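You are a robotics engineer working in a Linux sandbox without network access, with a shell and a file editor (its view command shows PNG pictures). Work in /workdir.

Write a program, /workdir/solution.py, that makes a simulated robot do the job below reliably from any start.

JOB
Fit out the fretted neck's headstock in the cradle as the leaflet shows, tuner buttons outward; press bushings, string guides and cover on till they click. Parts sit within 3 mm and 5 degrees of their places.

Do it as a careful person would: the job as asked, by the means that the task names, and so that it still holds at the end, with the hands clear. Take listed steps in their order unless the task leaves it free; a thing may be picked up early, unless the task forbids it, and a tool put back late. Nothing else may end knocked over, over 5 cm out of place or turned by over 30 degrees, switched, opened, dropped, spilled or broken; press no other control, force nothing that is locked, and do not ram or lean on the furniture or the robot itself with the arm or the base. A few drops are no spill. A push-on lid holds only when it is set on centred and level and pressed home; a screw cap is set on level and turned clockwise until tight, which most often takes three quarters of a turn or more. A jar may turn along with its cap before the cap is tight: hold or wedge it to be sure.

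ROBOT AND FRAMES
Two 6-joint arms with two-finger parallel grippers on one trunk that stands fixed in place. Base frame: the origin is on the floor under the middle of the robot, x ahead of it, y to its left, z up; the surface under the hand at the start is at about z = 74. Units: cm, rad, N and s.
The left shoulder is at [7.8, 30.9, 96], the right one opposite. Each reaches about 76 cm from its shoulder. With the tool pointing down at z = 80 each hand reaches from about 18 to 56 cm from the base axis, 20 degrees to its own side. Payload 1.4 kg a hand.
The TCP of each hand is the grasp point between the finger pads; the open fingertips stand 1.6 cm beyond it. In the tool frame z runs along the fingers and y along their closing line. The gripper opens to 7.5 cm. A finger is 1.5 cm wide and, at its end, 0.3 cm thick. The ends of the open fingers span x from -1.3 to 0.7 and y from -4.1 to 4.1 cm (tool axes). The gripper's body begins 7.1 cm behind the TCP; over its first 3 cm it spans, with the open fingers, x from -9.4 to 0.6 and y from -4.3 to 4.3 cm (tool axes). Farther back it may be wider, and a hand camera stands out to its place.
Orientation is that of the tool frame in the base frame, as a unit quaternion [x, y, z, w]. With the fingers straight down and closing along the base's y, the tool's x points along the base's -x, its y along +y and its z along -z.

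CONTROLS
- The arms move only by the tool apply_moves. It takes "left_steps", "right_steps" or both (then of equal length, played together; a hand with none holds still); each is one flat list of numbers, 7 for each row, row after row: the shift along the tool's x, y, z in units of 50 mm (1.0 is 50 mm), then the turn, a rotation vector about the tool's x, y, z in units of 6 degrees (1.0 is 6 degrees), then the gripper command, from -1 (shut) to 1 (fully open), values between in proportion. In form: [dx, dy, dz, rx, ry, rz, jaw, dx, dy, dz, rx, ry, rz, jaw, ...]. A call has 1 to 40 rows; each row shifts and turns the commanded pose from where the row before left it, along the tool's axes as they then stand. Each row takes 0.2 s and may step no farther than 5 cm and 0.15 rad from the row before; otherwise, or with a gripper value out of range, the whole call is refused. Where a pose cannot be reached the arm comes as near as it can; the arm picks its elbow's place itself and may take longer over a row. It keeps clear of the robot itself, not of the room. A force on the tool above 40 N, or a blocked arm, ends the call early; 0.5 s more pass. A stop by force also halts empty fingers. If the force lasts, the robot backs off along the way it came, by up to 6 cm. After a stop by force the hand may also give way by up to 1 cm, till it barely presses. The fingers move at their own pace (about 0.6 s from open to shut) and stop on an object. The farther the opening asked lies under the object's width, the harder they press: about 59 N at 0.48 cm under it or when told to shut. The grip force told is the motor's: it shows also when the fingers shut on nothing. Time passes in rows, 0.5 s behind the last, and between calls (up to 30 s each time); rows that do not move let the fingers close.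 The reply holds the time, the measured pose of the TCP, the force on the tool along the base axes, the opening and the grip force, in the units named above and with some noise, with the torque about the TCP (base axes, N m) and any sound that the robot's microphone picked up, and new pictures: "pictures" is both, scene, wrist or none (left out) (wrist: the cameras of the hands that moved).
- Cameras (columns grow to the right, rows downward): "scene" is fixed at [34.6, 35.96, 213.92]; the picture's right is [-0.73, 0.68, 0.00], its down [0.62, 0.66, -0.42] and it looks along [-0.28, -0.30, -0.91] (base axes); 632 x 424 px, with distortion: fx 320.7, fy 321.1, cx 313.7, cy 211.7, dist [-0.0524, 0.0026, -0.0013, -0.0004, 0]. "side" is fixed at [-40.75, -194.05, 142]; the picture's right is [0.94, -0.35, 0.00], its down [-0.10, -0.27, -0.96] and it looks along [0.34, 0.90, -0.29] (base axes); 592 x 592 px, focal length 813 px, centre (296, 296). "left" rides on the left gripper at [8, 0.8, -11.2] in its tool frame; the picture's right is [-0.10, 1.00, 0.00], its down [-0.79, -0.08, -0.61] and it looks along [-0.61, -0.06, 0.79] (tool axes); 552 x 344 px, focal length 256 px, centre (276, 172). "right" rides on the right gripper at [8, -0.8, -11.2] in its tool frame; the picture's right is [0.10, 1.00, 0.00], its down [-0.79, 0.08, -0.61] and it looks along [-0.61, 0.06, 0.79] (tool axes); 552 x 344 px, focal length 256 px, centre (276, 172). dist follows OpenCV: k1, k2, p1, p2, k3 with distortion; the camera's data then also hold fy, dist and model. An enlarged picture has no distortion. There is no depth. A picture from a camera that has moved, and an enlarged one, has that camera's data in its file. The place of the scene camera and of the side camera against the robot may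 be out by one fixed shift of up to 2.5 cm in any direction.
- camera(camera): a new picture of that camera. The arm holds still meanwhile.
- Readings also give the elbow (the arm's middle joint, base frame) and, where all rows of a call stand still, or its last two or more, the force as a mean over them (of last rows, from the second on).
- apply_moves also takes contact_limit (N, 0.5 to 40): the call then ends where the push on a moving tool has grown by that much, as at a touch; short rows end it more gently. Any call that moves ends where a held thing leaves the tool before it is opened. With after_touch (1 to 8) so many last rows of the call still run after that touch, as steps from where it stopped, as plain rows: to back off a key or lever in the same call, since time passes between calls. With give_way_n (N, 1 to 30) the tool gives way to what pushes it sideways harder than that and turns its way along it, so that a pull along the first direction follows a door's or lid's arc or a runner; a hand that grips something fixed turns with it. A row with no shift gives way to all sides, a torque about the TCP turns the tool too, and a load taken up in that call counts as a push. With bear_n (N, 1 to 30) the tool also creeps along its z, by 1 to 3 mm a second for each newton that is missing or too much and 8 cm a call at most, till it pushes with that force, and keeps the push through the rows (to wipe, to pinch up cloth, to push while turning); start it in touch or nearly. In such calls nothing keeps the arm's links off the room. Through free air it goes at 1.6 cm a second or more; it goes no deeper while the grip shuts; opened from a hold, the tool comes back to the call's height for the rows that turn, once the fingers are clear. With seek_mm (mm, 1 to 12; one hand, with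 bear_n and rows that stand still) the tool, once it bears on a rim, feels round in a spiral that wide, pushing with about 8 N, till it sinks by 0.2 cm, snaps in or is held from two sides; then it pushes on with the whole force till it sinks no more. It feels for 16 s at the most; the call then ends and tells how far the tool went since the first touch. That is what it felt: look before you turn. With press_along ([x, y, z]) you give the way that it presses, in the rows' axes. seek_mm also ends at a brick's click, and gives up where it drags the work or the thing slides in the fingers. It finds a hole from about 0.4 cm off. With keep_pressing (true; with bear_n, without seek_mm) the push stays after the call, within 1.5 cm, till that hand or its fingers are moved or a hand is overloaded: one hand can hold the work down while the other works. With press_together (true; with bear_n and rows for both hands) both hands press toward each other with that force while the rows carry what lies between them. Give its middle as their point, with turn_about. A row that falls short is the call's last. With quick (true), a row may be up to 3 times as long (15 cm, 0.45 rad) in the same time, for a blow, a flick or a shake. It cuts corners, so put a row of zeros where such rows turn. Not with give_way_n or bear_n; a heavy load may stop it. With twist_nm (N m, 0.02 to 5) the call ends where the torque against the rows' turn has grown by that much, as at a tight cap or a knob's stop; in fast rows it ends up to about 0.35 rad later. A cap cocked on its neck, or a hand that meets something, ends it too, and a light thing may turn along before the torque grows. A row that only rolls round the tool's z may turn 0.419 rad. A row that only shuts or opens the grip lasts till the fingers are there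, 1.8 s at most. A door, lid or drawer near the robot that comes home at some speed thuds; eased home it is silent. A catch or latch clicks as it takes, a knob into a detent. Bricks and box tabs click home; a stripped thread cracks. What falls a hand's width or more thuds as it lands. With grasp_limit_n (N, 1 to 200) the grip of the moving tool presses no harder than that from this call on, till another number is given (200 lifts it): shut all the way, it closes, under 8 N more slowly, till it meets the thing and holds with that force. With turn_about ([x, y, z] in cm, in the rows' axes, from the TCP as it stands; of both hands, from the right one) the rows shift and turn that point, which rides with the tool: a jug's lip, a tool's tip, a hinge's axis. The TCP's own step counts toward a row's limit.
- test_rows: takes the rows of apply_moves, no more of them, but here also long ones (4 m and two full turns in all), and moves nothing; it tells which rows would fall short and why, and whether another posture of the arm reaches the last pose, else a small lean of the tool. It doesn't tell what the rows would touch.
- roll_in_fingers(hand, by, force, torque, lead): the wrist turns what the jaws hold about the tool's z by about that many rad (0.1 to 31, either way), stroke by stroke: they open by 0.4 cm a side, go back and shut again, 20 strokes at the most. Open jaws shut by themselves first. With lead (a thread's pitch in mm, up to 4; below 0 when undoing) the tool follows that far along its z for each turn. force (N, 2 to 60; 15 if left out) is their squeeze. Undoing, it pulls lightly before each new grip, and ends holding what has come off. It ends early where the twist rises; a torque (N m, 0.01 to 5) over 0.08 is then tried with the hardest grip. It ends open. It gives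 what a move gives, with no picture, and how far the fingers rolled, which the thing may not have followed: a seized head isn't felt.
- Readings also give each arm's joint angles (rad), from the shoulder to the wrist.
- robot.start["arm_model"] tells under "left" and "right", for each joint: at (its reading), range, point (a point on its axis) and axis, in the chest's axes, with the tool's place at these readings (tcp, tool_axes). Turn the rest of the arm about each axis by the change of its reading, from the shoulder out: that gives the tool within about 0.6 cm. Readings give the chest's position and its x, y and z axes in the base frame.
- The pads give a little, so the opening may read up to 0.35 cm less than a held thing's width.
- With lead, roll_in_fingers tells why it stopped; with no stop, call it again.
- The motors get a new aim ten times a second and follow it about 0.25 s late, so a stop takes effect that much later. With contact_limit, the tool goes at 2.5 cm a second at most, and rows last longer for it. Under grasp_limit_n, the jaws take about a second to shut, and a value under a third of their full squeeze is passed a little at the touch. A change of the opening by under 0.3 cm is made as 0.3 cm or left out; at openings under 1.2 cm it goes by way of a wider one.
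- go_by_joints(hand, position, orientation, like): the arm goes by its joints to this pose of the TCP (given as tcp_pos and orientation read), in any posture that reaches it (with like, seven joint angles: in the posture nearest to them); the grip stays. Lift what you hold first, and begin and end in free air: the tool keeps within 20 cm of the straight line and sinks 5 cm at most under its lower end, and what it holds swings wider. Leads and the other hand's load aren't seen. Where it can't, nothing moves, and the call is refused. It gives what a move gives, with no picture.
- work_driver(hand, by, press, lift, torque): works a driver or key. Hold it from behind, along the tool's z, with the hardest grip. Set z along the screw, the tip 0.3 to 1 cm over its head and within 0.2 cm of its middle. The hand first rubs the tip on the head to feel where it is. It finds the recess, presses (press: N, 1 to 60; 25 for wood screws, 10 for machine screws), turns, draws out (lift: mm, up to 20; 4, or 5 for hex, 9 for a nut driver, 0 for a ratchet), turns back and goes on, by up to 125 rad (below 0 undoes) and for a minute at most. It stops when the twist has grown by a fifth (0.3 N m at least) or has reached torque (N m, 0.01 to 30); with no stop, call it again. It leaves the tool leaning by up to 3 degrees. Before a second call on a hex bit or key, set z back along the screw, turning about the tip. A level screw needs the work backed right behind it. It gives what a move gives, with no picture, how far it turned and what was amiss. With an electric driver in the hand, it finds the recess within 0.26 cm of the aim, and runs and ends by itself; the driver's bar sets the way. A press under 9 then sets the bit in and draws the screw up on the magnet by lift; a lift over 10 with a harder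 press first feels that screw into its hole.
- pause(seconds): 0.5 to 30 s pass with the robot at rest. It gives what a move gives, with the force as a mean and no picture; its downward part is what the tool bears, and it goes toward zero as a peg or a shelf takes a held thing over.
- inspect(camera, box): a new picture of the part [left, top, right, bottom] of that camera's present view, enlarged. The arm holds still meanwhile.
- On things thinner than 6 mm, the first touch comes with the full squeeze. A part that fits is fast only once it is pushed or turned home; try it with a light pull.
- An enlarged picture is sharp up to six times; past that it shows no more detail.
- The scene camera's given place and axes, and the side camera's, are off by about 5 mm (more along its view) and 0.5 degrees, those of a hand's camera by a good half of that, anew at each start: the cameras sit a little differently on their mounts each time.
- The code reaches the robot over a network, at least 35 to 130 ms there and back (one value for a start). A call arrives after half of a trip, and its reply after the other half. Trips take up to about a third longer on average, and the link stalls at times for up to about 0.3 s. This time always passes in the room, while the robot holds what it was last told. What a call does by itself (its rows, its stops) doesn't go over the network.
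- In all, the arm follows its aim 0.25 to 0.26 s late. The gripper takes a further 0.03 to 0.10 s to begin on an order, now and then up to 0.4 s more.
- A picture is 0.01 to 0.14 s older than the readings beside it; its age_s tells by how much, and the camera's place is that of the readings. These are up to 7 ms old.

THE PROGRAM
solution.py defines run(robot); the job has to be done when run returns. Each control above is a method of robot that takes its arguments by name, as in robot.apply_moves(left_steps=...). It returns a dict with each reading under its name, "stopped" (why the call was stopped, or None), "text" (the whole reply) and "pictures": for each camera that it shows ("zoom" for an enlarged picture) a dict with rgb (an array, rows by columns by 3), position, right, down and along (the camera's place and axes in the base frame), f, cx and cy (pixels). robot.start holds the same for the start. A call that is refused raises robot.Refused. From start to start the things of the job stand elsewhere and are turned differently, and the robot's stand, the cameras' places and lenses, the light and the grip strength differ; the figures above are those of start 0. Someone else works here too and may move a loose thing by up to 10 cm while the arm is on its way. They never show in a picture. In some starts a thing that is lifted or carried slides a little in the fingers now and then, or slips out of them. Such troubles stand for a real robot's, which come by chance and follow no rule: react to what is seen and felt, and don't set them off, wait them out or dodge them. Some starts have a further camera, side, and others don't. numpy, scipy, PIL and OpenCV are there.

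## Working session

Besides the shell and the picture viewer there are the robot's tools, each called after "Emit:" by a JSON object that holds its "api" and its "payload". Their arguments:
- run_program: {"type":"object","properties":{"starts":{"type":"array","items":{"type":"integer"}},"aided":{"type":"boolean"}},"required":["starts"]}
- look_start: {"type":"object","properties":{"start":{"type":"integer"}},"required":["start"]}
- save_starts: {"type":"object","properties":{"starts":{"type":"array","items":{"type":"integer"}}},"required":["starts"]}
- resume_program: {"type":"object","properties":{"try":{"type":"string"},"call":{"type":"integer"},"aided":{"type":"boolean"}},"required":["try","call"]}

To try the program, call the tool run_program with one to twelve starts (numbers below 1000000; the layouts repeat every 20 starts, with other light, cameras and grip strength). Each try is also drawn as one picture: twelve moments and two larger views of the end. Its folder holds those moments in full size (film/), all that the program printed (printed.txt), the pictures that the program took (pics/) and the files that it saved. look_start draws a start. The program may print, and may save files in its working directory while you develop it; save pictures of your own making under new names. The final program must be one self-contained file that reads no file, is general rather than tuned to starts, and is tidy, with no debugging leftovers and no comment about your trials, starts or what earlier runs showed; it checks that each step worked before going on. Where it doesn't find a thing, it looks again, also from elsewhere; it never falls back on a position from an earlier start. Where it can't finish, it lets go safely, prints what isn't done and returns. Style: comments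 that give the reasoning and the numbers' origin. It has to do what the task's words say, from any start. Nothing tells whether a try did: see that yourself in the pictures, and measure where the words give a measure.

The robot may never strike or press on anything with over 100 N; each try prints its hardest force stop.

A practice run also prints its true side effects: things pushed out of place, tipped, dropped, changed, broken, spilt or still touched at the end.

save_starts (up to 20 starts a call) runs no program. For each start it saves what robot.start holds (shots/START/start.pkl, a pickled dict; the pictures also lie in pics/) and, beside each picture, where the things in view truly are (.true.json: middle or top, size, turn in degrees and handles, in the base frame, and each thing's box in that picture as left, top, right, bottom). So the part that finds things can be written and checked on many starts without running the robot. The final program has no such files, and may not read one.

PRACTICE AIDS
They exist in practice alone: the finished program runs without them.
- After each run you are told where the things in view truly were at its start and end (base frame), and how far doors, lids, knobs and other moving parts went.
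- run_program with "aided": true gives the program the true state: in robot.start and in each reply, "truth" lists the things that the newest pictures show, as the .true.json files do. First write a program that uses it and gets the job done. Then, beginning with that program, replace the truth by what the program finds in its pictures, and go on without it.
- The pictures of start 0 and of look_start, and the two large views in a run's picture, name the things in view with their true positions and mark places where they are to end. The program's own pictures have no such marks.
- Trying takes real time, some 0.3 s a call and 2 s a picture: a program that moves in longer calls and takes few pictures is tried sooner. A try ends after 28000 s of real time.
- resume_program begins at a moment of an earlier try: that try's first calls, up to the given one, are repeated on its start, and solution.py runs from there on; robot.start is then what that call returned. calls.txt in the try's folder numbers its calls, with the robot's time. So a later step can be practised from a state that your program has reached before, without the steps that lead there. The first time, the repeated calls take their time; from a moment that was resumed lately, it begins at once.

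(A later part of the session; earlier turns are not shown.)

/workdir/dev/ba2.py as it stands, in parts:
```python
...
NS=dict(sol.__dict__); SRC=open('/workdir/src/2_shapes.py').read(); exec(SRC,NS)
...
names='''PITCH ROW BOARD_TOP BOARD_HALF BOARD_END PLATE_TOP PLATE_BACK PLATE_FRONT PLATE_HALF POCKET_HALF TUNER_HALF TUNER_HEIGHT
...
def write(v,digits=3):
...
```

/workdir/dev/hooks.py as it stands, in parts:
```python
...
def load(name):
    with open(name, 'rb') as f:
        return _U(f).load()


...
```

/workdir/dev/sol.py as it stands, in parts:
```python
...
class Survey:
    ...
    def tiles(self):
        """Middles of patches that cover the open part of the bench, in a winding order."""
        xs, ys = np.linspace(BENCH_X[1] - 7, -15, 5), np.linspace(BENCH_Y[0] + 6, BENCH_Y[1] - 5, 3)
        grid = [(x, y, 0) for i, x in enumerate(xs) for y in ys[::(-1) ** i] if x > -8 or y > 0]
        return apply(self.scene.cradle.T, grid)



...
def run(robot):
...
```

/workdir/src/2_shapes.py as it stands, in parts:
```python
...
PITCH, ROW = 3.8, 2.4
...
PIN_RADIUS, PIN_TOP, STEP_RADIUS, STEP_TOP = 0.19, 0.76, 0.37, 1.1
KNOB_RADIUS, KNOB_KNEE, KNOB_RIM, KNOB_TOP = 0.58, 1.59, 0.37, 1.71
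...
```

```bash
cd /workdir && cat src/6_evidence.py src/7_survey.py dev/hooks.py dev/t_surv.py build.sh
```

```text
# ----------------------------------------------------------------------------- finding things

def on_level(view, pixels, height):
    """Where the rays through these pixels meet a level plane."""
    camera = view.arm.camera
    rays = np.c_[(np.reshape(pixels, (-1, 2)) - view.centre) / view.f, np.ones(np.size(pixels) // 2)] @ camera[:3, :3].T
    points = camera[:3, 3] + rays * (height - camera[2, 3]) / np.minimum(rays[:, 2:], -0.05)
    return points.reshape(np.shape(pixels)[:-1] + (3,))


class Evidence:
    """What a picture shows of loose parts: the edges and colours that nothing known explains."""

    def __init__(self, scene, view, sought=None):
        self.scene, self.view, self.back = scene, view, inv(view.arm.camera)
        self.screens = scene.screens(view, sought)
        self.scale = view.f / norm(on_level(view, view.size / 2, BENCH_Z) - view.arm.camera[:3, 3])
        self.cell = int(np.clip(self.scale / 10, 2, 6))
        self.ground, lines = self.grounds()
        margin = np.ones((1 + 2 * int(1.5 + 0.06 * self.scale),) * 2, np.uint8)
        self.free = cv2.erode(((self.ground > 0) & (lines == 0)).astype(np.uint8), margin).astype(np.float32)
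        self.colours = self.finishes()

    def grounds(self):
        """Labels for the open tops (1 bench, 2 and up the large things), and the edges known on them."""
        view = self.view
        ground, lines = np.zeros((2, *view.tensor.shape[:2]), np.uint8)
        bench = np.mgrid[BENCH_X[0]:BENCH_X[1]:20j, BENCH_Y[0]:BENCH_Y[1]:9j].reshape(2, -1).T
        view.fill(ground, apply(self.back @ self.scene.cradle.T, level(bench, 0)), 1)
        tops = {CRADLE.shape: [oblong((BOARD_END - BOARD_LENGTH, BOARD_END), span(0, BOARD_HALF), BOARD_TOP),
                               oblong((PLATE_BACK, PLATE_FRONT), span(0, PLATE_HALF), PLATE_TOP)],
                BLOCK.shape: [oblong(span(0, BLOCK_HALF_X), span(0, BLOCK_HALF_Y), BLOCK_TOP)],
                NECK.shape: [level(HEAD_OUTLINE, HEAD_TOP)]}
        label = 2
        for shape, T, _ in self.screens:
            for solid in shape.solids:
                view.fill(ground, apply(T, solid.corners), 0)
            for top in tops.get(shape, []):
                view.fill(ground, apply(T, np.linspace(top, np.roll(top, 1, 0), 12).reshape(-1, 3)), label)
                label += 1
            if shape in tops:
                x, y = view.project(apply(T, view.edges(shape, T, step=2)[0])).round().astype(int).T
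                lines[y, x] = 1
                for solid in shape.solids:
                    if solid.finish:
                        view.fill(lines, apply(T, solid.corners), 1)
        return ground, lines

    def finishes(self):
        """For each finish, how much a pixel speaks for it rather than for the top beneath (-0.5 to 1)."""
        view = self.view
        red, green, blue = cv2.split(cv2.GaussianBlur(view.rgb, (0, 0), 1))
        total = red + green + blue + 30
        tint = cv2.merge([(red - blue) / total, (green - red) / total, np.log(total)])
        usual, sigma = np.zeros_like(tint), 2 * self.scale / 8
        small, labels = view.shrink(tint, 8), cv2.resize(self.ground, tuple(view.size // 8), interpolation=cv2.INTER_NEAREST)
        for label in np.unique(labels[labels > 0]):
            mean = np.median(small[labels == label], axis=0)
            for _ in range(2):                        # a local mean that leaves out what differs
                weight = (labels == label) * np.exp(-(((small - mean) / [0.05, 0.03, 0.4]) ** 2).sum(2)).astype(np.float32) + 1e-6
                mean = cv2.GaussianBlur(small * weight[..., None], (0, 0), sigma) / cv2.GaussianBlur(weight, (0, 0), sigma)[..., None]
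            usual[self.ground == label] = cv2.resize(mean, tuple(view.size))[self.ground == label]
        yellow, greenish, light = cv2.split(tint - usual)
        # Shadows only darken, and by less than half.
        odd = (yellow / 0.07) ** 2 + (greenish / 0.04) ** 2 + (np.maximum(light, 0) / 0.3) ** 2 + (np.maximum(-light - 0.5, 0) / 0.3) ** 2
        odd = odd / (1 + odd)
        gold = np.clip(np.minimum(yellow - 0.05, tint[..., 0] - 0.17) / 0.1, 0, 1)
        pale = np.clip(light / 0.4 + 0.7, 0, 1)
        maps = np.array([0.7 * odd + 0.8 * gold - 0.5, 1.3 * odd * pale - gold - 0.45, 1.1 * odd - gold - 0.3])
        return maps * (self.ground > 0)

    def spots(self):
        """Places with unexplained edges in more than one direction, the plainest first."""
        view = self.view
        energy = view.tensor[..., 0] + view.tensor[..., 2]
        weight = self.free * energy / (energy + (2 * view.soft) ** 2) ** 2
        xx, xy, yy = cv2.split(cv2.GaussianBlur(view.tensor * weight[..., None], (0, 0), 0.45 * self.scale))
        self.corner = (xx + yy) / 2 - np.hypot((xx - yy) / 2, xy)
        self.corner += 0.08 * cv2.GaussianBlur(np.maximum(self.colours.max(0), 0) * self.free, (0, 0), 0.45 * self.scale)
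        top = cv2.dilate(self.corner, np.ones((int(2 * self.scale) | 1,) * 2, np.uint8))
        y, x = np.nonzero((self.corner == top) & (top > 0.025))
        return [self.lift(np.array([x[i], y[i]]), 0.8) for i in np.argsort(-top[y, x])]

    def lift(self, pixel, height):
        """The point on a pixel's ray at this height over whatever lies beneath it."""
        for z in np.arange(5, -0.05, -0.05):
            point = on_level(self.view, pixel, BENCH_Z + z + height)
            if self.scene.floor(point) >= BENCH_Z + z - 0.025:
                break
        return point

    def guesses(self, point, kinds):
        """Ways in which a part may lie so that it covers this point, likeliest first."""
        view, cell, found = self.view, self.cell, []
        edge_maps = view.edge_maps(cell) * view.shrink(self.free, cell)
        colour_maps = np.array([view.shrink(layer, cell) for layer in self.colours])
        floor = self.scene.floor(point)
        for kind in kinds:
            cells = int(0.8 * kind.shape.radius * self.scale / cell) + 2
            for rank, rest in enumerate(kind.rests):
                turns = kind.turns if abs(rest[2, 2]) > 0.99 else 1
                count = int(np.ceil((8 + 8 * kind.shape.radius) / turns)) if turns else 1
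                for yaw in np.arange(count) * 2 * np.pi / count / max(turns, 1):
                    T = self.back @ at(point[0], point[1], floor, yaw) @ rest
                    points, normals = view.edges(kind.shape, T, step=1.5 * cell)
                    if len(points) >= 12:
                        pixels, layers = view.surface(kind.shape, T, 2 * cell)
                        score = view.votes(edge_maps, normals, view.project(apply(T, points)), cells, cell) - 0.2 * len(points)
                        score += 0.5 * view.votes(colour_maps, layers, pixels, cells, cell) - (rank > 0)
                        found.append((score.max(), kind, rank, yaw, view.project(apply(T, kind.balance)) + peak(score, cell)))
        return sorted(found, key=lambda entry: -entry[0])

    def worth(self, fit):
        """How much a fitted part explains, in cm of outline."""
        view = self.view
        pixels, layers = view.surface(fit.shape, fit.T, 2)
        x, y = np.clip(pixels.round().astype(int), 0, view.size - 1).T
        colour = 2.5 * self.colours[layers, y, x].sum() * (2 / self.scale) ** 2
        x, y = fit.pixels.round().astype(int).T
        return colour + ((fit.match - 0.4) * (0.3 + 0.7 * self.free[y, x])).sum() * 4 / self.scale

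    def identify(self, point, kinds=PARTS):
        """(worth, kind, pose, fit) of the part that best explains the picture at this point; or None."""
        found, tried, guesses = [], [], self.guesses(point, kinds)
        for score, kind, rank, yaw, pixel in guesses:
            if tried.count(kind) < 4 and score > 0.4 * guesses[0][0]:
                tried.append(kind)
                height = apply(kind.rests[rank], kind.balance)[2]
                T = at(*self.lift(pixel, height) - height * UP, yaw) @ kind.rests[rank]
                fit = Fit(self.view, kind.shape, self.back @ T, doubt(T, kind.balance, 0.1, 0.15, 3 * DEG, 8 * DEG), self.screens)
                if fit.count:
                    found.append((self.worth(fit) - 0.3 * (rank > 0) - 0.03 * fit.surprise ** 2, kind, T, fit))
        return max(found, key=lambda entry: entry[0], default=None)


def lying(T, sideways, turn):
    """Covariance of a large thing that lies flat on the bench."""
    return doubt(T, np.zeros(3), sideways, 0.03, 0.05 * DEG, turn)


class Survey:
    """Finds the cradle, the neck and the small parts."""

    def __init__(self, scene):
        self.scene = scene

    def locate(self, view, kind, xs, ys, yaws):
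        """A large thing's pose, sought by the edges round its origin in a region of the bench; or None."""
        back, screens, found = inv(view.arm.camera), self.scene.screens(view), []
        for x in np.arange(xs[0], xs[1] + 5, 6):
            for y in np.arange(ys[0], ys[1] + 5, 6):
                for yaw in yaws:
                    T = back @ at(x, y, BENCH_Z, yaw)
                    origin = view.project(T[:3, 3])
                    if not view.inside(origin):
                        continue
                    points, normals = view.edges(kind.shape, T, screens)
                    near = norm(points, axis=1) < 12
                    if near.sum() > 40:
                        cells = int(4 * view.f / T[2, 3] / 2)
                        score = view.votes(view.edge_maps(2), normals[near], view.project(apply(T, points[near])), cells, 2)
                        place = on_level(view, origin + peak(score, 2), BENCH_Z)
                        found.append((score.max() / np.sqrt(near.sum()), at(*place, yaw)))
        best = (0.6, None)
        for _, P in sorted(found, key=lambda entry: -entry[0])[:5]:
            fit = Fit(view, kind.shape, back @ P, doubt(P, np.zeros(3), 0.6, 0.8, 3 * DEG, 3 * DEG), screens)
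            if fit.count > 80 and fit.support > best[0]:
                best = (fit.support, fit)
        return best[1]

    def enter(self, view, kind, fit):
        """Takes a newly found large thing into the filter."""
        seen = view.arm.camera @ fit.T
        T = at(*on_level(view, view.project(fit.T[:3, 3]), BENCH_Z), bearing(seen[:, 0]))
        thing = Thing(self.scene.belief, kind, T, lying(T, 5, 10 * DEG))
        self.scene.accept(view, thing, fit)
        return thing

    def find_fixtures(self):
        """Looks from high above, close to the shoulders, where nothing stands in the way."""
        scene = self.scene
        for arm in scene.arms:
            scene.travel(arm, raised(scene.ready(arm), 3), within=2)
            for opening in (arm.OPEN, 1.2):
                arm.grip(opening)
                scene.measure(scene.picture(arm, arm.tool[:3, 3], 2.5 + opening / 2.5), Fingers(arm))
        for inward, pitch in ((35, 22), (25, 0), (45, 30), (15, 15), (45, 10), (25, 35)):
            for arm in scene.arms[::-1]:
                heading = -inward * DEG * np.sign(arm.foot[1])
                place = np.r_[arm.foot[:2], 101] + 24 * np.array([np.cos(heading), np.sin(heading), 0])
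                scene.travel(arm, pose(tool_axes(heading, pitch * DEG), place), within=2)
                view = scene.picture(arm, apply(arm.camera, 30 * UP), 30)
                for thing in scene.things:
                    scene.measure(view, thing)
                if not scene.cradle and (fit := self.locate(view, CRADLE, (34, 66), (-18, 22), np.array([84, 90, 96]) * DEG)):
                    scene.cradle = self.enter(view, CRADLE, fit)
                if not scene.neck and (fit := self.locate(view, NECK, (18, 54), (-28, 14), np.arange(78, 103, 6) * DEG)):
                    scene.neck = self.enter(view, NECK, fit)
            if scene.cradle and scene.neck:
                T = scene.cradle.T @ at(BLOCK_X, BLOCK_Y, 0)
                scene.block = Thing(scene.belief, BLOCK, T, lying(T, 1.5, 5 * DEG))
                return
        raise Setback('the cradle and the neck were not both found')

    def calibrate(self):
        """Each arm looks at the large things in several postures, which shows its errors."""
        scene = self.scene
        for arm in scene.arms[::-1]:
            scene.park(scene.other(arm))
            for thing, slope, turn in ((scene.cradle, 35, 0), (scene.neck, 10, 0), (scene.neck, 50, 50),
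                                       (scene.cradle, 50, -50), (scene.cradle, 45, 50)):
                point = thing.T[:3, 3] + UP
                heading = bearing(point - arm.foot) + turn * DEG
                view = scene.look_at(point, 9, [arm], 30, slope * DEG, heading)
                for other in scene.things:
                    scene.measure(view, other)

    def tiles(self):
        """Middles of patches that cover the open part of the bench, in a winding order."""
        xs, ys = np.linspace(BENCH_X[1] - 7, -15, 5), np.linspace(BENCH_Y[0] + 6, BENCH_Y[1] - 5, 3)
        grid = [(x, y, 0) for i, x in enumerate(xs) for y in ys[::(-1) ** i] if x > -8 or y > 0]
        return apply(self.scene.cradle.T, grid)



# ======================================================================= development hooks
import os, pickle, time, io, sys
SHARED = {k: v for k, v in list(globals().items()) if isinstance(v, (Shape, Kind))}
SHARED.update({k + '.shape': v.shape for k, v in list(SHARED.items()) if isinstance(v, Kind)})
DEV = dict(calls=0, pics=0, truth={}, t0=time.process_time(), view=None, img=None, robot=None)


class _P(pickle.Pickler):
    def persistent_id(self, o):
        if isinstance(o, (Shape, Kind)):
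            for k, v in SHARED.items():
                if v is o:
                    return k
        if type(o).__name__ in ('Recorder', 'FakeRobot'):
            return 'robot'
        if isinstance(o, type) and o.__module__ == __name__:
            return 'class:' + o.__name__
        if isinstance(o, View):
            return 'none'


class _U(pickle.Unpickler):
    def persistent_load(self, k):
        if k == 'none':
            return None
        if k.startswith('class:'):
            return globals()[k[6:]]
        return DEV['robot'] if k == 'robot' else SHARED[k]


def dump(o, name):
    with open(name, 'wb') as f:
        _P(f).dump(o)


def load(name):
    with open(name, 'rb') as f:
        return _U(f).load()


def log(*a):
    print('[c%d p%d cpu%.0f]' % (DEV['calls'], DEV['pics'], time.process_time() - DEV['t0']), *a, flush=True, file=DEV.get('file') or sys.stdout)


class Recorder:
    def __init__(self, robot):
        self._r, self.start, self.Refused = robot, robot.start, robot.Refused
        DEV['robot'] = self
        os.makedirs('snap', exist_ok=True)
        os.makedirs('ov', exist_ok=True)
        self._f = open('replies.pkl', 'wb')
        DEV['file'] = open('log.txt', 'w')
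        np.set_printoptions(precision=3, suppress=True, linewidth=170)

    def __getattr__(self, name):
        def call(**kw):
            r = getattr(self._r, name)(**kw)
            DEV['calls'] += 1
            DEV['reply'] = r
            pickle.dump((DEV['calls'], name, kw, {k: v for k, v in r.items() if k != 'pictures'}), self._f)
            self._f.flush()
            if r.get('stopped'):
                log('STOPPED', r['stopped'])
            return r
        return call


def draw(img, view, shape, T, screens=(), colour=(255, 0, 255), step=3.0):
    P, N = view.edges(shape, T, screens, step)
    k = img.shape[1] / view.size[0]
    for u in (view.project(apply(T, P)) + 0.5) * k - 0.5:
        cv2.circle(img, tuple(int(round(c * 16)) for c in u), 8, colour, -1, cv2.LINE_AA, 4)


def canvas(view, k=2):
    return cv2.resize(np.clip(view.rgb, 0, 255).astype(np.uint8), None, fx=k, fy=k, interpolation=cv2.INTER_CUBIC)


def flush_overlay():
    if DEV['img'] is not None and os.path.isdir('ov'):
        cv2.imwrite('ov/%03d.jpg' % DEV['pics'], DEV['img'][..., ::-1], [1, 88])
    DEV['img'] = None


_picture, _accept = Scene.picture, Scene.accept


def picture_hook(self, arm, *a, **k):
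    flush_overlay()
    view = _picture(self, arm, *a, **k)
    DEV['pics'] += 1
    r = DEV.get('reply', {})
    if 'pictures' in r and os.path.isdir('snap'):
        pic = list(r['pictures'].values())[0]
        dump(dict(scene=self, arm=arm, picture=pic, truth=r.get('truth'), call=DEV['calls']), 'snap/%03d.pkl' % DEV['pics'])
    DEV['view'], DEV['img'], DEV['line'] = view, canvas(view), 0
    return view


def note(view, text):
    if view is DEV['view'] and DEV['img'] is not None:
        DEV['line'] += 1
        cv2.putText(DEV['img'], text, (4, 18 * DEV['line']), 0, 0.55, (255, 255, 0), 1, cv2.LINE_AA)


def accept_hook(self, view, thing, fit):
    if view is DEV['view'] and DEV['img'] is not None:
        draw(DEV['img'], view, fit.shape, fit.T, fit.screens, step=5)
        name = thing.kind.name if hasattr(thing, 'kind') else 'fingers'
        note(view, '%s s%.2f n%d z%.1f' % (name, fit.support, fit.count, fit.surprise))
    return _accept(self, view, thing, fit)


Scene.picture, Scene.accept = picture_hook, accept_hook


def report(S):
    for t in S.things:
        log(t.kind.name, t.pose[:3, 3], 'yaw %.1f' % (bearing(t.pose[:, 0]) / DEG), 'sd', np.sqrt(np.diag(S.belief.P)[t.slot]) * [1, 1, 1, 57, 57, 57])
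    for a in S.arms:
        log(a.side, 'zero', a.errors[a.ZERO] / DEG, 'mount', a.errors[a.MOUNT] * [1, 1, 1, 57, 57, 57])


def run(robot):
    robot = Recorder(robot)
    S = Scene(robot)
    V = Survey(S)
    try:
        V.find_fixtures()
        report(S)
        V.calibrate()
        report(S)
        for p in V.tiles():
            view = S.look_at(p, 8, S.arms, 34, 22 * DEG)
            log('tile', p, view.arm.side, [S.measure(view, t) for t in S.things])
        report(S)
    except Setback as e:
        print('setback', e)
    flush_overlay()
#!/bin/bash
# build.sh [extra files]: concatenates src/*.py (+ extras) into solution.py
cd /workdir && cat src/[0-9]*.py "$@" > solution.py && python3 -c "import solution" && cp solution.py dev/sol.py
```

```bash
cd /workdir && cat dev/ba2.py dev/ba3.py dev/data.py dev/det1.py dev/det2.py; ls dev runs
```

```text
from ba import *
from det1 import *
import types
NS=dict(sol.__dict__); SRC=open('/workdir/src/2_shapes.py').read(); exec(SRC,NS)
class FastSolid:
    def __init__(s,c,finish=None):
        s.corners=np.asarray(c,float)
RealSolid=NS['Solid']
names='''PITCH ROW BOARD_TOP BOARD_HALF BOARD_END PLATE_TOP PLATE_BACK PLATE_FRONT PLATE_HALF POCKET_HALF TUNER_HALF TUNER_HEIGHT
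BLOCK_TOP BLOCK_HALF_X BLOCK_HALF_Y PEG_X PEG_STEP_X PEG_Y PEG_STEP_Y PEG_RADIUS PEG_TOP RAIL_X RAIL_Y RAIL_HALF RAIL_GAP RAIL_TOP
HEAD_TOP HOLE_RADIUS GUIDE_X GUIDE_Y GUIDE_HOLE RECESS_X RECESS_HALF_X RECESS_HALF_Y RAMP_FOOT RAMP_KNEE RAMP_TOP SLOT_X SLOT_HALF SLOT_FLOOR FRETBOARD_TOP NECK_HALF HEEL_HALF HEEL_X
COLLAR_RADIUS COLLAR_TOP POST_RADIUS POST_KNEE POST_TIP POST_TOP SHAFT_RADIUS SHAFT_Z BUTTON_HALF BUTTON_NEAR BUTTON_FAR BUTTON_THICK
SLEEVE_RADIUS SLEEVE_TOP FLANGE_RADIUS FLANGE_KNEE BUSHING_RIM BUSHING_TOP BORE_RADIUS
PIN_RADIUS PIN_TOP STEP_RADIUS STEP_TOP KNOB_RADIUS KNOB_KNEE KNOB_RIM KNOB_TOP
TAB_HALF_X TAB_HALF_Y TAB_TOP COVER_HALF_X COVER_HALF_Y COVER_TOP NUT_HALF_X NUT_HALF_Y NUT_TOP GROOVE_STEP SADDLE_BACK SADDLE_FRONT SADDLE_GAP SADDLE_HALF SADDLE_TOP BOARD_LENGTH'''.split()
HO=np.array(NS['HEAD_OUTLINE'],float)
val=np.r_[[NS[n] for n in names],HO.ravel()]; allnames=names+['H%d'%i for i in range(HO.size)]
FN={CRADLE:'cradle_shape',BLOCK:'block_shape',NECK:'neck_shape',TUNER:'tuner_shape',BUSHING:'bushing_shape',GUIDE:'guide_shape',COVER:'cover_shape',NUT:'nut_shape'}
def build(v,fast=False):
    NS.update(zip(names,v)); NS['HEAD_OUTLINE']=[tuple(p) for p in v[len(names):].reshape(-1,2)]
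    NS['POSTS']=[(i*NS['PITCH'],j*NS['ROW']) for j in (-1,1) for i in (-1,0,1)]
    NS['Solid']=FastSolid if fast else RealSolid
    return {k.name:NS[f]() for k,f in FN.items()}
def write(v,digits=3):
    lines=open('/workdir/src/2_shapes.py').read().split('\n'); d=dict(zip(names,v))
    for i,l in enumerate(lines):
        m=re.match(r'^([A-Z_, ]+) = ([-\d., ]+?)(\s*#.*)?$',l)
        if m:
            ns=m[1].split(', '); vs=m[2].split(', ')
            lines[i]=m[1]+' = '+', '.join(repr(round(float(d[n]),digits if abs(d[n])<5 else 2)) if n in d else x for n,x in zip(ns,vs))+(m[3] or '')
    s='\n'.join(lines); pts=['(%.2f, %.2f)'%tuple(p) for p in v[len(names):].reshape(-1,2)]
    s=re.sub(r'HEAD_OUTLINE = \[.*?\]\n','HEAD_OUTLINE = ['+', '.join(pts[:5])+',\n                '+', '.join(pts[5:])+']\n',s,flags=re.S)
    open('/workdir/src/2_shapes.py','w').write(s)
def world(x,T): # twist in world axes about thing origin
    return pose(rot(x[3:])@T[:3,:3],T[:3,3]+x[:3])
if __name__=='__main__':
    obs=[];groups={};INFO={}
    for s in (0,1,2,3,4,5,6,15,18):
        lab=pickle.load(open('/workdir/runs/014_start%d/label.pkl'%s,'rb')); poses={}; pics=[]
        for p in lab['pics']:
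            if p['support']<0.5: continue
            d=load(p['file']); S,arm=true_scene(d,lab,p['C']); v=View(d['picture']); v.arm=arm
            fing=[(sh,inv(arm.camera)@T,0.15) for a in S.arms for sh,T in a.fingers()]+[(GRIPPER,inv(arm.camera)@arm.tool,0),(HAND_BODY,inv(arm.camera)@S.other(arm).tool,0)]
            for i,t in enumerate(lab['truth']):
                k=KN[t['name']]
                if tpose(t) is not None: poses[i]=(9,tpose(t)); continue
                X=apply(inv(arm.camera),t['centre'])
                if int(p['file'][-7:-4])>16 and v.inside(v.project(X),40):
                    r=Evidence(S,v).identify(np.array(t['centre']),[k])
                    if r and abs(np.arccos(r[2][2,2])/DEG-t['tilt'])<14 and r[0]>poses.get(i,(1,))[0]:
                        P=arm.camera@r[3].T; P[2,3]=r[2][2,3]; P[:2,3]+=t['centre'][:2]-apply(P,k.shape.middle)[:2]; poses[i]=(r[0],P)
            v.rgb=None; v.coarse={}; v.arm=None; pics.append((p,v,fing))
        if s==0:
            L=pickle.load(open('/workdir/runs/012_start0/log.pkl','rb'))[1]; W=union([(KN[lab['truth'][i]['name']].shape,T) for i,(_,T) in poses.items()])
            pic=lambda n:[x for x in L[n] if hasattr(x,'keys') and 'rgb' in x][0]
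            for n in [n for n in L if '_z' in n and 'guide' not in n]:
                p=pic(n[:-3]); C=Arm.camera_pose(p); A=adjoint(C); cov=lambda a,b:(A*np.r_[[a]*3,[b]*3]**2)@A.T
                f=Fit(View(p),W,inv(C),cov(.5,.04)); p=pic(n); v=View(p); g=Fit(v,W,inv(Arm.camera_pose(p))@C@f.T,cov(.05,.002)); print(n,round(f.support,2),round(g.support,2))
                if g.support>.45: pics.append((dict(file=n,C=inv(g.T)),v,[]))
        for i,(_,T) in poses.items():
            t=lab['truth'][i]; k=KN[t['name']]; lie=t['tilt']>10; xy=0.03 if k in (BUSHING,COVER,NUT) and not lie else 0.3
            groups[(s,'t',i)]=[np.zeros(6),np.array([xy,xy,.05 if lie or T[2,3]>75 else .003,*[(3 if lie else .3 if k in PARTS else .02)*DEG]*2,5*DEG])]; INFO[(s,'t',i)]=(t,T)
        for p,v,fing in pics:
            g=(s,'c',p['file']); groups[g]=[np.zeros(6),np.array([.5,.5,.5,.02,.02,.02])]; back=inv(p['C'])
            for i,(_,T) in poses.items():
                k=KN[lab['truth'][i]['name']]
                scr=fing+[(KN[lab['truth'][j]['name']].shape,back@P,0.02 if KN[lab['truth'][j]['name']] in PARTS else -0.04) for j,(_,P) in poses.items() if j!=i and v.inside(v.project(apply(back,P[:3,3])),-300) and (k not in PARTS or norm(P[:3,3]-T[:3,3])<16)]
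                if len(v.edges(k.shape,back@T,scr)[0])>15:
                    obs.append(dict(view=v,key=k.name,groups=[g,(s,'t',i)],screens=scr,T=lambda c,x,C=p['C'],T=T:inv(C@twist(c))@world(x,T),file=p['file']))
    print(len(obs),len(groups))
    val=adjust(allnames,val,np.full(len(val),0.1),build,obs,groups,[4,3,2.5,2,1.5,1.5,1.2,1.2])
    for k in FN: print(k.name,np.percentile([o['support'] for o in obs if o['key']==k.name and 'support' in o],[10,50,90]).round(2))
    for k in (CRADLE,NECK,BLOCK,TUNER,GUIDE,BUSHING):
        X=np.array([np.r_[T[:3,:3].T@groups[g][0][:3],groups[g][0][5]/DEG] for g,(t,T) in INFO.items() if KN[t['name']] is k]); print(k.name,X.mean(0).round(2),X.std(0).round(2))
    pickle.dump(dict(val=val,groups=groups,info=INFO),open('ba2.pkl','wb'))
from ba2 import *
r=pickle.load(open('ba2.pkl','rb')); v=r['val']
for n,x in dict(SLOT_X=-9.95,SLOT_HALF=.35,SLOT_FLOOR=1.8,RAMP_KNEE=-9.15,RAMP_TOP=2.4,PITCH=3.8,ROW=2.4,PIN_RADIUS=.19).items(): v[names.index(n)]=x
write(v,2)
import sys; sys.path.insert(0,'/workdir'); sys.path.insert(0,'/workdir/dev')
from sol import *
import glob, json
KN={'machine head':TUNER,'tuner bushing':BUSHING,'string guide':GUIDE,'truss rod cover':COVER,'slotted bone nut':NUT,'fretted neck':NECK,'neck cradle':CRADLE,'bushing block':BLOCK}
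def replies(folder):
    f=open(folder+'/replies.pkl','rb'); out=[]
    while True:
        try: out.append(pickle.load(f))
        except EOFError: return out
def truth_list(t): return t['things'] if isinstance(t,dict) else (t or [])
def merged(folder,s):
    T={}
    for r in replies(folder):
        for t in truth_list(r[3].get('truth')): T[(t['name'],tuple(np.round(np.array(t['centre'][:2]))))]=t
    for j in glob.glob('/workdir/shots/%d/pics/*.true.json'%(s%20)):
        for t in json.load(open(j))['things']: T.setdefault((t['name'],tuple(np.round(np.array(t['centre'][:2])))),t)
    out=[]
    for t in T.values():
        if t['name'] in KN and not any(o['name']==t['name'] and norm(np.subtract(o['centre'],t['centre']))<0.5 for o in out): out.append(t)
    return out
def tpose(t):
    k=KN[t['name']]; x,y,z=t['centre']; yaw=t['yaw']*DEG; base=74.0 if t['foot_top_z'][0]<74.7 else 75.35
    if k is TUNER: return at(x,y,base,yaw)@at(0,-1.2,0)
    if k is NECK: return at(x,y,74,yaw+np.pi)@at(24.26,0,0)
    if k is CRADLE: return at(x,y,74,yaw+np.pi)@at(24.8,0,0)
    if k is BLOCK: return at(x,y,74,yaw+np.pi)
    if t['tilt']>10: return None
    return at(x,y,base,yaw)
def union(items):
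    so=[];cr=[]
    for sh,T in items:
        so+=[Solid(apply(T,s.corners),s.finish) for s in sh.solids]
        if len(sh.creases): cr.append(apply(T,sh.corners[sh.creases]))
    return Shape(so,cr)
if __name__=='__main__':
    for folder in sys.argv[1:]:
        s=int(folder.split('start')[1]); tr=merged(folder,s)
        last=load(sorted(glob.glob(folder+'/snap/*.pkl'))[-1])['scene']
        if not any(t['name']=='neck cradle' for t in tr):
            x,y=last.cradle.T[:2,3]; tr.append(dict(name='neck cradle',centre=[42.8+5*round((x-42.8)/5),-23+5*round((y-1.8)/5),76.2],yaw=-90,tilt=0,foot_top_z=[74,78]))
        if not any(t['name']=='bushing block' for t in tr):
            B=tpose([t for t in tr if t['name']=='neck cradle'][0])@inv(last.cradle.T)@last.block.T
            tr.append(dict(name='bushing block',centre=[*B[:2,3].round(2),75.1],yaw=bearing(B[:,0])/DEG-180,tilt=0,foot_top_z=[74,78]))
        cr=[t for t in tr if t['name']=='neck cradle']; bl=[t for t in tr if t['name']=='bushing block']
        print(s,len(tr),{k.name:sum(KN[t['name']] is k for t in tr) for k in PARTS},[t['centre'] for t in cr+bl],[(t['name'][:7],t['tilt']) for t in tr if t['tilt']>5])
        W=union([(KN[t['name']].shape,tpose(t)) for t in tr if tpose(t) is not None]); out=[]
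        for f in sorted(glob.glob(folder+'/snap/*.pkl'))[4:]:
            d=load(f); v=View(d['picture']); arm=v.arm=d['arm']; S=d['scene']
            C=arm.camera
            if S.cradle and cr: C=tpose(cr[0])@inv(S.cradle.T)@C
            scr=[(sh,inv(arm.camera)@T,0.15) for sh,T in arm.fingers()]+[(GRIPPER,inv(arm.camera)@arm.tool,0)]
            A=adjoint(C); k=3 if int(f[-7:-4])<8 else 1
            fit=Fit(v,W,inv(C),(A*(k*np.array([.4,.4,.4,.012,.012,.012]))**2)@A.T,scr)
            fit=Fit(v,W,fit.T,(A*(np.array([.05,.05,.3,.001,.001,.005]))**2)@A.T,scr) if fit.count else fit
            out.append(dict(file=f,C=inv(fit.T),support=fit.support,count=fit.count))
        print('   ',' '.join('%.2f'%o['support'] for o in out))
        pickle.dump(dict(truth=tr,pics=out),open(folder+'/label.pkl','wb'))
from data import *
def true_scene(d,lab,C):
    """scene of a snapshot with fixtures at their true places relative to the camera, no parts"""
    S=d['scene']; arm=d['arm']; M=arm.camera@inv(C)
    # move the arm instead: cheat by overriding camera/tool
    X=C@inv(arm.camera); arm.camera=C; arm.tool=X@arm.tool
    for t in lab['truth']:
        k=KN[t['name']]
        for name in ('cradle','block','neck'):
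            if k.name==name and getattr(S,name): getattr(S,name).T=tpose(t)
    S.parts=[]; return S,arm
if __name__=='__main__':
  ims=[]
  for s,ids in ((0,(17,21,22)),(2,(17,18,21)),(3,(17,22,24)),(6,(18,21,22))):
    lab=pickle.load(open('/workdir/runs/014_start%d/label.pkl'%s,'rb'))
    for i in ids:
        p=lab['pics'][i-5]; d=load(p['file']); S,arm=true_scene(d,lab,p['C']); v=View(d['picture']); v.arm=arm; V=Survey(S)
        E=V.clutter(v); img=canvas(v,1); ims.append(np.hstack([img,np.dstack([(E*255).astype(np.uint8)]*3)]))
  cv2.imwrite('/workdir/v/a.png',cv2.resize(np.vstack([np.hstack(ims[i:i+2]) for i in range(0,12,2)]),None,fx=.8,fy=.8,interpolation=cv2.INTER_AREA)[...,::-1])
from det1 import *
rows=[]; ims=[]
for s in map(int,sys.argv[1:]):
    lab=pickle.load(open('/workdir/runs/014_start%d/label.pkl'%s,'rb'))
    for p in lab['pics'][12:]:
        d=load(p['file']); S,arm=true_scene(d,lab,p['C']); v=View(d['picture']); v.arm=arm; V=Survey(S)
        if not S.block: continue
        EV=Evidence(S,v); sp=EV.spots(); E=EV.corner
        for t in lab['truth']:
            k=KN[t['name']]
            if k not in PARTS: continue
            X=apply(inv(arm.camera),t['centre']); u=v.project(X); r=k.shape.radius*v.f/X[2]
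            if not v.inside(u,r+3): continue
            scr=S.screens(v)
            if any(so.hides(apply(inv(T),X[None]),inv(T)[:3,3],0.3 if sh not in (BLOCK.shape,CRADLE.shape,NECK.shape) else 0)[0] for sh,T,m in scr for so in sh.solids): continue
            m=np.zeros(E.shape,np.uint8); cv2.circle(m,tuple(map(int,u)),int(r),1,-1); peak=(E*m).max(); y,x=np.unravel_index((E*m).argmax(),E.shape)
            pt=EV.lift(np.array([x,y]),0.8); t0=time.time()
            r_=EV.identify(pt); dt=time.time()-t0
            ok=False
            if r_:
                wo,kk,T,fit=r_; P=arm.camera@fit.T; tilt=np.arccos(P[2,2])/DEG
                ok=kk is k and abs(tilt-t['tilt'])<15 and norm(np.cross(apply(P,k.shape.middle)-t['centre'],unit(t['centre']-arm.camera[:3,3])))<0.35
            rows.append((k.name,ok,peak,fit.support if r_ else 0,dt,wo if r_ else 0))
            if not ok:
                img=canvas(v,2)
                if r_: draw(img,v,kk.shape,fit.T,fit.screens,step=3)
                img=cv2.copyMakeBorder(img,110,110,110,110,0); c=(u*2).astype(int)+110; img=img[c[1]-110:c[1]+110,c[0]-110:c[0]+110].copy()
                cv2.putText(img,'%d/%s %s%d'%(s,p['file'][-6:-4],k.name[:7],t['tilt']),(2,14),0,.5,(255,255,0))
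                if r_: cv2.putText(img,'%s%d %.2f n%d w%.1f'%(kk.name[:5],tilt,fit.support,fit.count,wo),(2,212),0,.5,(255,255,0))
                ims.append(img)
for k in PARTS:
    R=np.array([r[1:] for r in rows if r[0]==k.name],float)
    if len(R): print(k.name,len(R),'ok %.2f'%R[:,0].mean(),'peak',np.percentile(R[:,1],[0,10,50]).round(3),'support',np.percentile(R[R[:,0]>0,2],[0,10,50]).round(2),'worth',np.percentile(R[R[:,0]>0,4],[0,10,50]).round(2),'t %.2f'%R[:,3].mean())
ims=ims[:45]; ims+=[np.zeros((220,220,3),np.uint8)]*(-len(ims)%9)
cv2.imwrite('/workdir/v/a.png',np.vstack([np.hstack(ims[i:i+9]) for i in range(0,len(ims),9)])[...,::-1])
dev:
arm0.py
ba.py
ba2.pkl
ba2.py
ba3.py
d7.py
data.py
det1.py
det2.py
f1.py
f2.py
f3.py
geo0.py
hooks.py
kin.py
lay2.py
ov1.py
s1.py
sol.py
t_fing.py
t_surv.py
vis0.py

runs:
002_start0
003_start0
004_start0
005_start0
006_start0
007_start0
008_start0
008_start3
009_start0
010_start0
010_start20
011_start0
012_start0
013_start0
013_start20
013_start40
013_start60
014_start0
014_start1
014_start15
014_start18
014_start2
014_start3
014_start4
014_start5
014_start6
014_start7
```

```bash
cd /workdir/dev && cat > ba4.py <<'EOF'
from ba2 import *
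r=pickle.load(open('ba2.pkl','rb')); v=r['val']
old={n:NS[n] for n in names}
for n,x in zip(names,v): print('%s %.3f(%.2f)'%(n,x,getattr(sol,n)),end='; ')
print(v[len(names):].round(2))
for n,x in dict(PITCH=3.8,ROW=2.4,PIN_RADIUS=.19,STEP_RADIUS=.38,STEP_TOP=1.08,KNOB_RADIUS=.59,KNOB_KNEE=1.58,KNOB_RIM=.42,KNOB_TOP=1.7).items(): v[names.index(n)]=x
write(v,2)
EOF
cp ../src/2_shapes.py /tmp/2_shapes.bak; python3 ba4.py; diff /tmp/2_shapes.bak ../src/2_shapes.py | grep '^>' ; cd ..; ./build.sh dev/hooks.py dev/t_surv.py
```

```text
PITCH 3.796(3.80); ROW 2.394(2.40); BOARD_TOP 1.971(1.97); BOARD_HALF 6.617(6.62); BOARD_END 9.693(9.69); PLATE_TOP 2.333(2.33); PLATE_BACK -6.779(-6.78); PLATE_FRONT 7.183(7.18); PLATE_HALF 6.178(6.18); POCKET_HALF 1.081(1.08); TUNER_HALF 0.969(0.97); TUNER_HEIGHT 1.068(1.06); BLOCK_TOP 1.321(1.32); BLOCK_HALF_X 5.203(5.20); BLOCK_HALF_Y 7.826(7.82); PEG_X -0.211(-0.21); PEG_STEP_X 3.202(3.20); PEG_Y 5.485(5.48); PEG_STEP_Y 3.499(3.50); PEG_RADIUS 0.264(0.26); PEG_TOP 2.191(2.16); RAIL_X 1.804(1.80); RAIL_Y -5.340(-5.31); RAIL_HALF 1.611(1.61); RAIL_GAP 0.510(0.51); RAIL_TOP 1.539(1.57); HEAD_TOP 1.362(1.36); HOLE_RADIUS 0.497(0.50); GUIDE_X -1.899(-1.90); GUIDE_Y 1.199(1.20); GUIDE_HOLE 0.225(0.23); RECESS_X -5.295(-5.30); RECESS_HALF_X 1.156(1.16); RECESS_HALF_Y 0.488(0.49); RAMP_FOOT -7.208(-7.25); RAMP_KNEE -8.487(-8.50); RAMP_TOP 2.294(2.40); SLOT_X -9.296(-9.28); SLOT_HALF 0.338(0.34); SLOT_FLOOR 1.869(1.90); FRETBOARD_TOP 2.406(2.41); NECK_HALF 2.135(2.14); HEEL_HALF 2.806(2.82); HEEL_X -56.253(-56.23); COLLAR_RADIUS 0.457(0.46); COLLAR_TOP 1.534(1.53); POST_RADIUS 0.292(0.29); POST_KNEE 3.512(3.52); POST_TIP 0.223(0.22); POST_TOP 3.768(3.77); SHAFT_RADIUS 0.194(0.20); SHAFT_Z 0.794(0.78); BUTTON_HALF 0.897(0.90); BUTTON_NEAR 2.204(2.20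); BUTTON_FAR 3.388(3.39); BUTTON_THICK 0.282(0.29); SLEEVE_RADIUS 0.409(0.41); SLEEVE_TOP 0.754(0.75); FLANGE_RADIUS 0.724(0.72); FLANGE_KNEE 1.087(1.08); BUSHING_RIM 0.632(0.63); BUSHING_TOP 1.231(1.23); BORE_RADIUS 0.325(0.32); PIN_RADIUS 0.117(0.19); PIN_TOP 0.776(0.76); STEP_RADIUS 0.373(0.37); STEP_TOP 1.122(1.10); KNOB_RADIUS 0.569(0.58); KNOB_KNEE 1.601(1.59); KNOB_RIM 0.337(0.37); KNOB_TOP 1.682(1.71); TAB_HALF_X 1.121(1.15); TAB_HALF_Y 0.393(0.41); TAB_TOP 0.667(0.66); COVER_HALF_X 1.698(1.70); COVER_HALF_Y 0.944(0.94); COVER_TOP 1.204(1.19); NUT_HALF_X 0.298(0.30); NUT_HALF_Y 2.145(2.14); NUT_TOP 1.106(1.11); GROOVE_STEP 0.701(0.70); SADDLE_BACK -55.361(-55.25); SADDLE_FRONT -49.298(-49.32); SADDLE_GAP 2.770(2.74); SADDLE_HALF 4.608(4.53); SADDLE_TOP 4.370(4.30); BOARD_LENGTH 69.045(69.05); [-7.51  2.31 -5.64  4.    5.89  3.68  6.5   0.99  7.86 -1.2   5.29 -3.67
 -5.68 -3.96 -7.5  -2.3 ]
> SADDLE_BACK, SADDLE_FRONT, SADDLE_GAP, SADDLE_HALF, SADDLE_TOP = -55.36, -49.3, 2.77, 4.61, 4.37
> TUNER_HALF, TUNER_HEIGHT = 0.97, 1.07
> BLOCK_HALF_X, BLOCK_HALF_Y = 5.2, 7.83
> PEG_X, PEG_STEP_X, PEG_Y, PEG_STEP_Y, PEG_RADIUS, PEG_TOP = -0.21, 3.2, 5.48, 3.5, 0.26, 2.19
> RAIL_X, RAIL_Y, RAIL_HALF, RAIL_GAP, RAIL_TOP = 1.8, -5.34, 1.61, 0.51, 1.54
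> RAMP_FOOT, RAMP_KNEE, RAMP_TOP = -7.21, -8.49, 2.29
> SLOT_X, SLOT_HALF, SLOT_FLOOR = -9.3, 0.34, 1.87
> FRETBOARD_TOP, NECK_HALF, HEEL_X, HEEL_HALF = 2.41, 2.13, -56.25, 2.81
> HEAD_OUTLINE = [(-7.51, 2.31), (-5.64, 4.00), (5.89, 3.68), (6.50, 0.99), (7.86, -1.20),
>                 (5.29, -3.67), (-5.68, -3.96), (-7.50, -2.30)]
> COLLAR_RADIUS, COLLAR_TOP, POST_RADIUS, POST_KNEE, POST_TIP, POST_TOP = 0.46, 1.53, 0.29, 3.51, 0.22, 3.77
> SHAFT_RADIUS, SHAFT_Z, BUTTON_HALF, BUTTON_NEAR, BUTTON_FAR, BUTTON_THICK = 0.19, 0.79, 0.9, 2.2, 3.39, 0.28
> SLEEVE_RADIUS, SLEEVE_TOP, FLANGE_RADIUS, FLANGE_KNEE = 0.41, 0.75, 0.72, 1.09
> PIN_RADIUS, PIN_TOP, STEP_RADIUS, STEP_TOP = 0.19, 0.78, 0.38, 1.08
> KNOB_RADIUS, KNOB_KNEE, KNOB_RIM, KNOB_TOP = 0.59, 1.58, 0.42, 1.7
> TAB_HALF_X, TAB_HALF_Y, TAB_TOP, COVER_HALF_X, COVER_HALF_Y, COVER_TOP = 1.12, 0.39, 0.67, 1.7, 0.94, 1.2
> NUT_HALF_X, NUT_HALF_Y, NUT_TOP, GROOVE_STEP = 0.3, 2.15, 1.11, 0.7
```

View /workdir/start0/pics/000_scene.png

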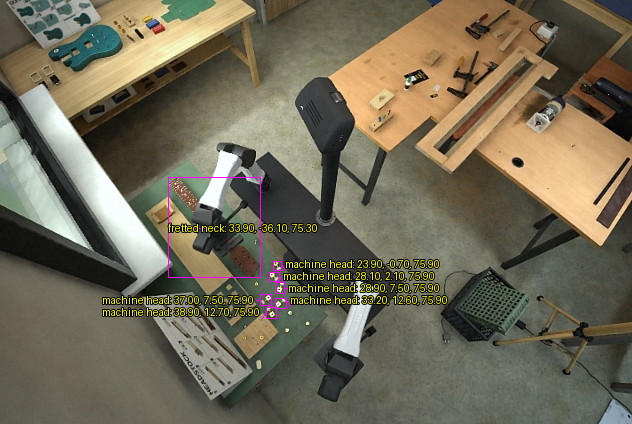

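```bash
cd /workdir
cat mont.py; ls runs/014_start0 runs/014_start0/ov runs/012_start0 | head -100; python3 mont.py v/a.png 3 0.55 runs/014_start0/ov/0{09,12,17,18,19,21,22,23,24}.jpg
```

```text
import sys,cv2,numpy as np
def mont(files,out,cols=3,scale=1.0,labels=None):
    ims=[cv2.imread(f) if isinstance(f,str) else f for f in files]
    ims=[cv2.resize(i,None,fx=scale,fy=scale,interpolation=cv2.INTER_AREA if scale<1 else cv2.INTER_CUBIC) for i in ims]
    h=max(i.shape[0] for i in ims);w=max(i.shape[1] for i in ims)
    rows=(len(ims)+cols-1)//cols
    M=np.zeros((rows*h,cols*w,3),np.uint8)
    for k,i in enumerate(ims):
        r,c=divmod(k,cols);M[r*h:r*h+i.shape[0],c*w:c*w+i.shape[1]]=i
        if labels: cv2.putText(M,str(labels[k]),(c*w+3,r*h+14),0,0.45,(0,255,255),1)
    cv2.imwrite(out,M)
if __name__=='__main__':
    mont(sys.argv[4:],sys.argv[1],int(sys.argv[2]),float(sys.argv[3]),[f.split('/')[-1] for f in sys.argv[4:]])
runs/012_start0:
block_a_z2.png
calls.txt
film
film.png
guide_a_z6.png
guide_b_z6.png
heel_side_z2.png
log.pkl
pics
plate_a_z3.png
printed.txt
saddle_a_z3.png
saddle_b_z3.png
saddle_c_z3.png
shaft_side_z2.png
shaft_top_z2.png
slot_b_z5.png
slot_c_z4.png
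solution.py

runs/014_start0:
calls.txt
film
film.png
label.pkl
log.txt
ov
pics
printed.txt
replies.pkl
snap
solution.py

runs/014_start0/ov:
001.jpg
002.jpg
003.jpg
004.jpg
005.jpg
006.jpg
007.jpg
008.jpg
009.jpg
010.jpg
011.jpg
012.jpg
013.jpg
014.jpg
015.jpg
016.jpg
017.jpg
018.jpg
019.jpg
020.jpg
021.jpg
022.jpg
023.jpg
024.jpg
025.jpg
026.jpg
027.jpg
028.jpg
029.jpg
030.jpg
```

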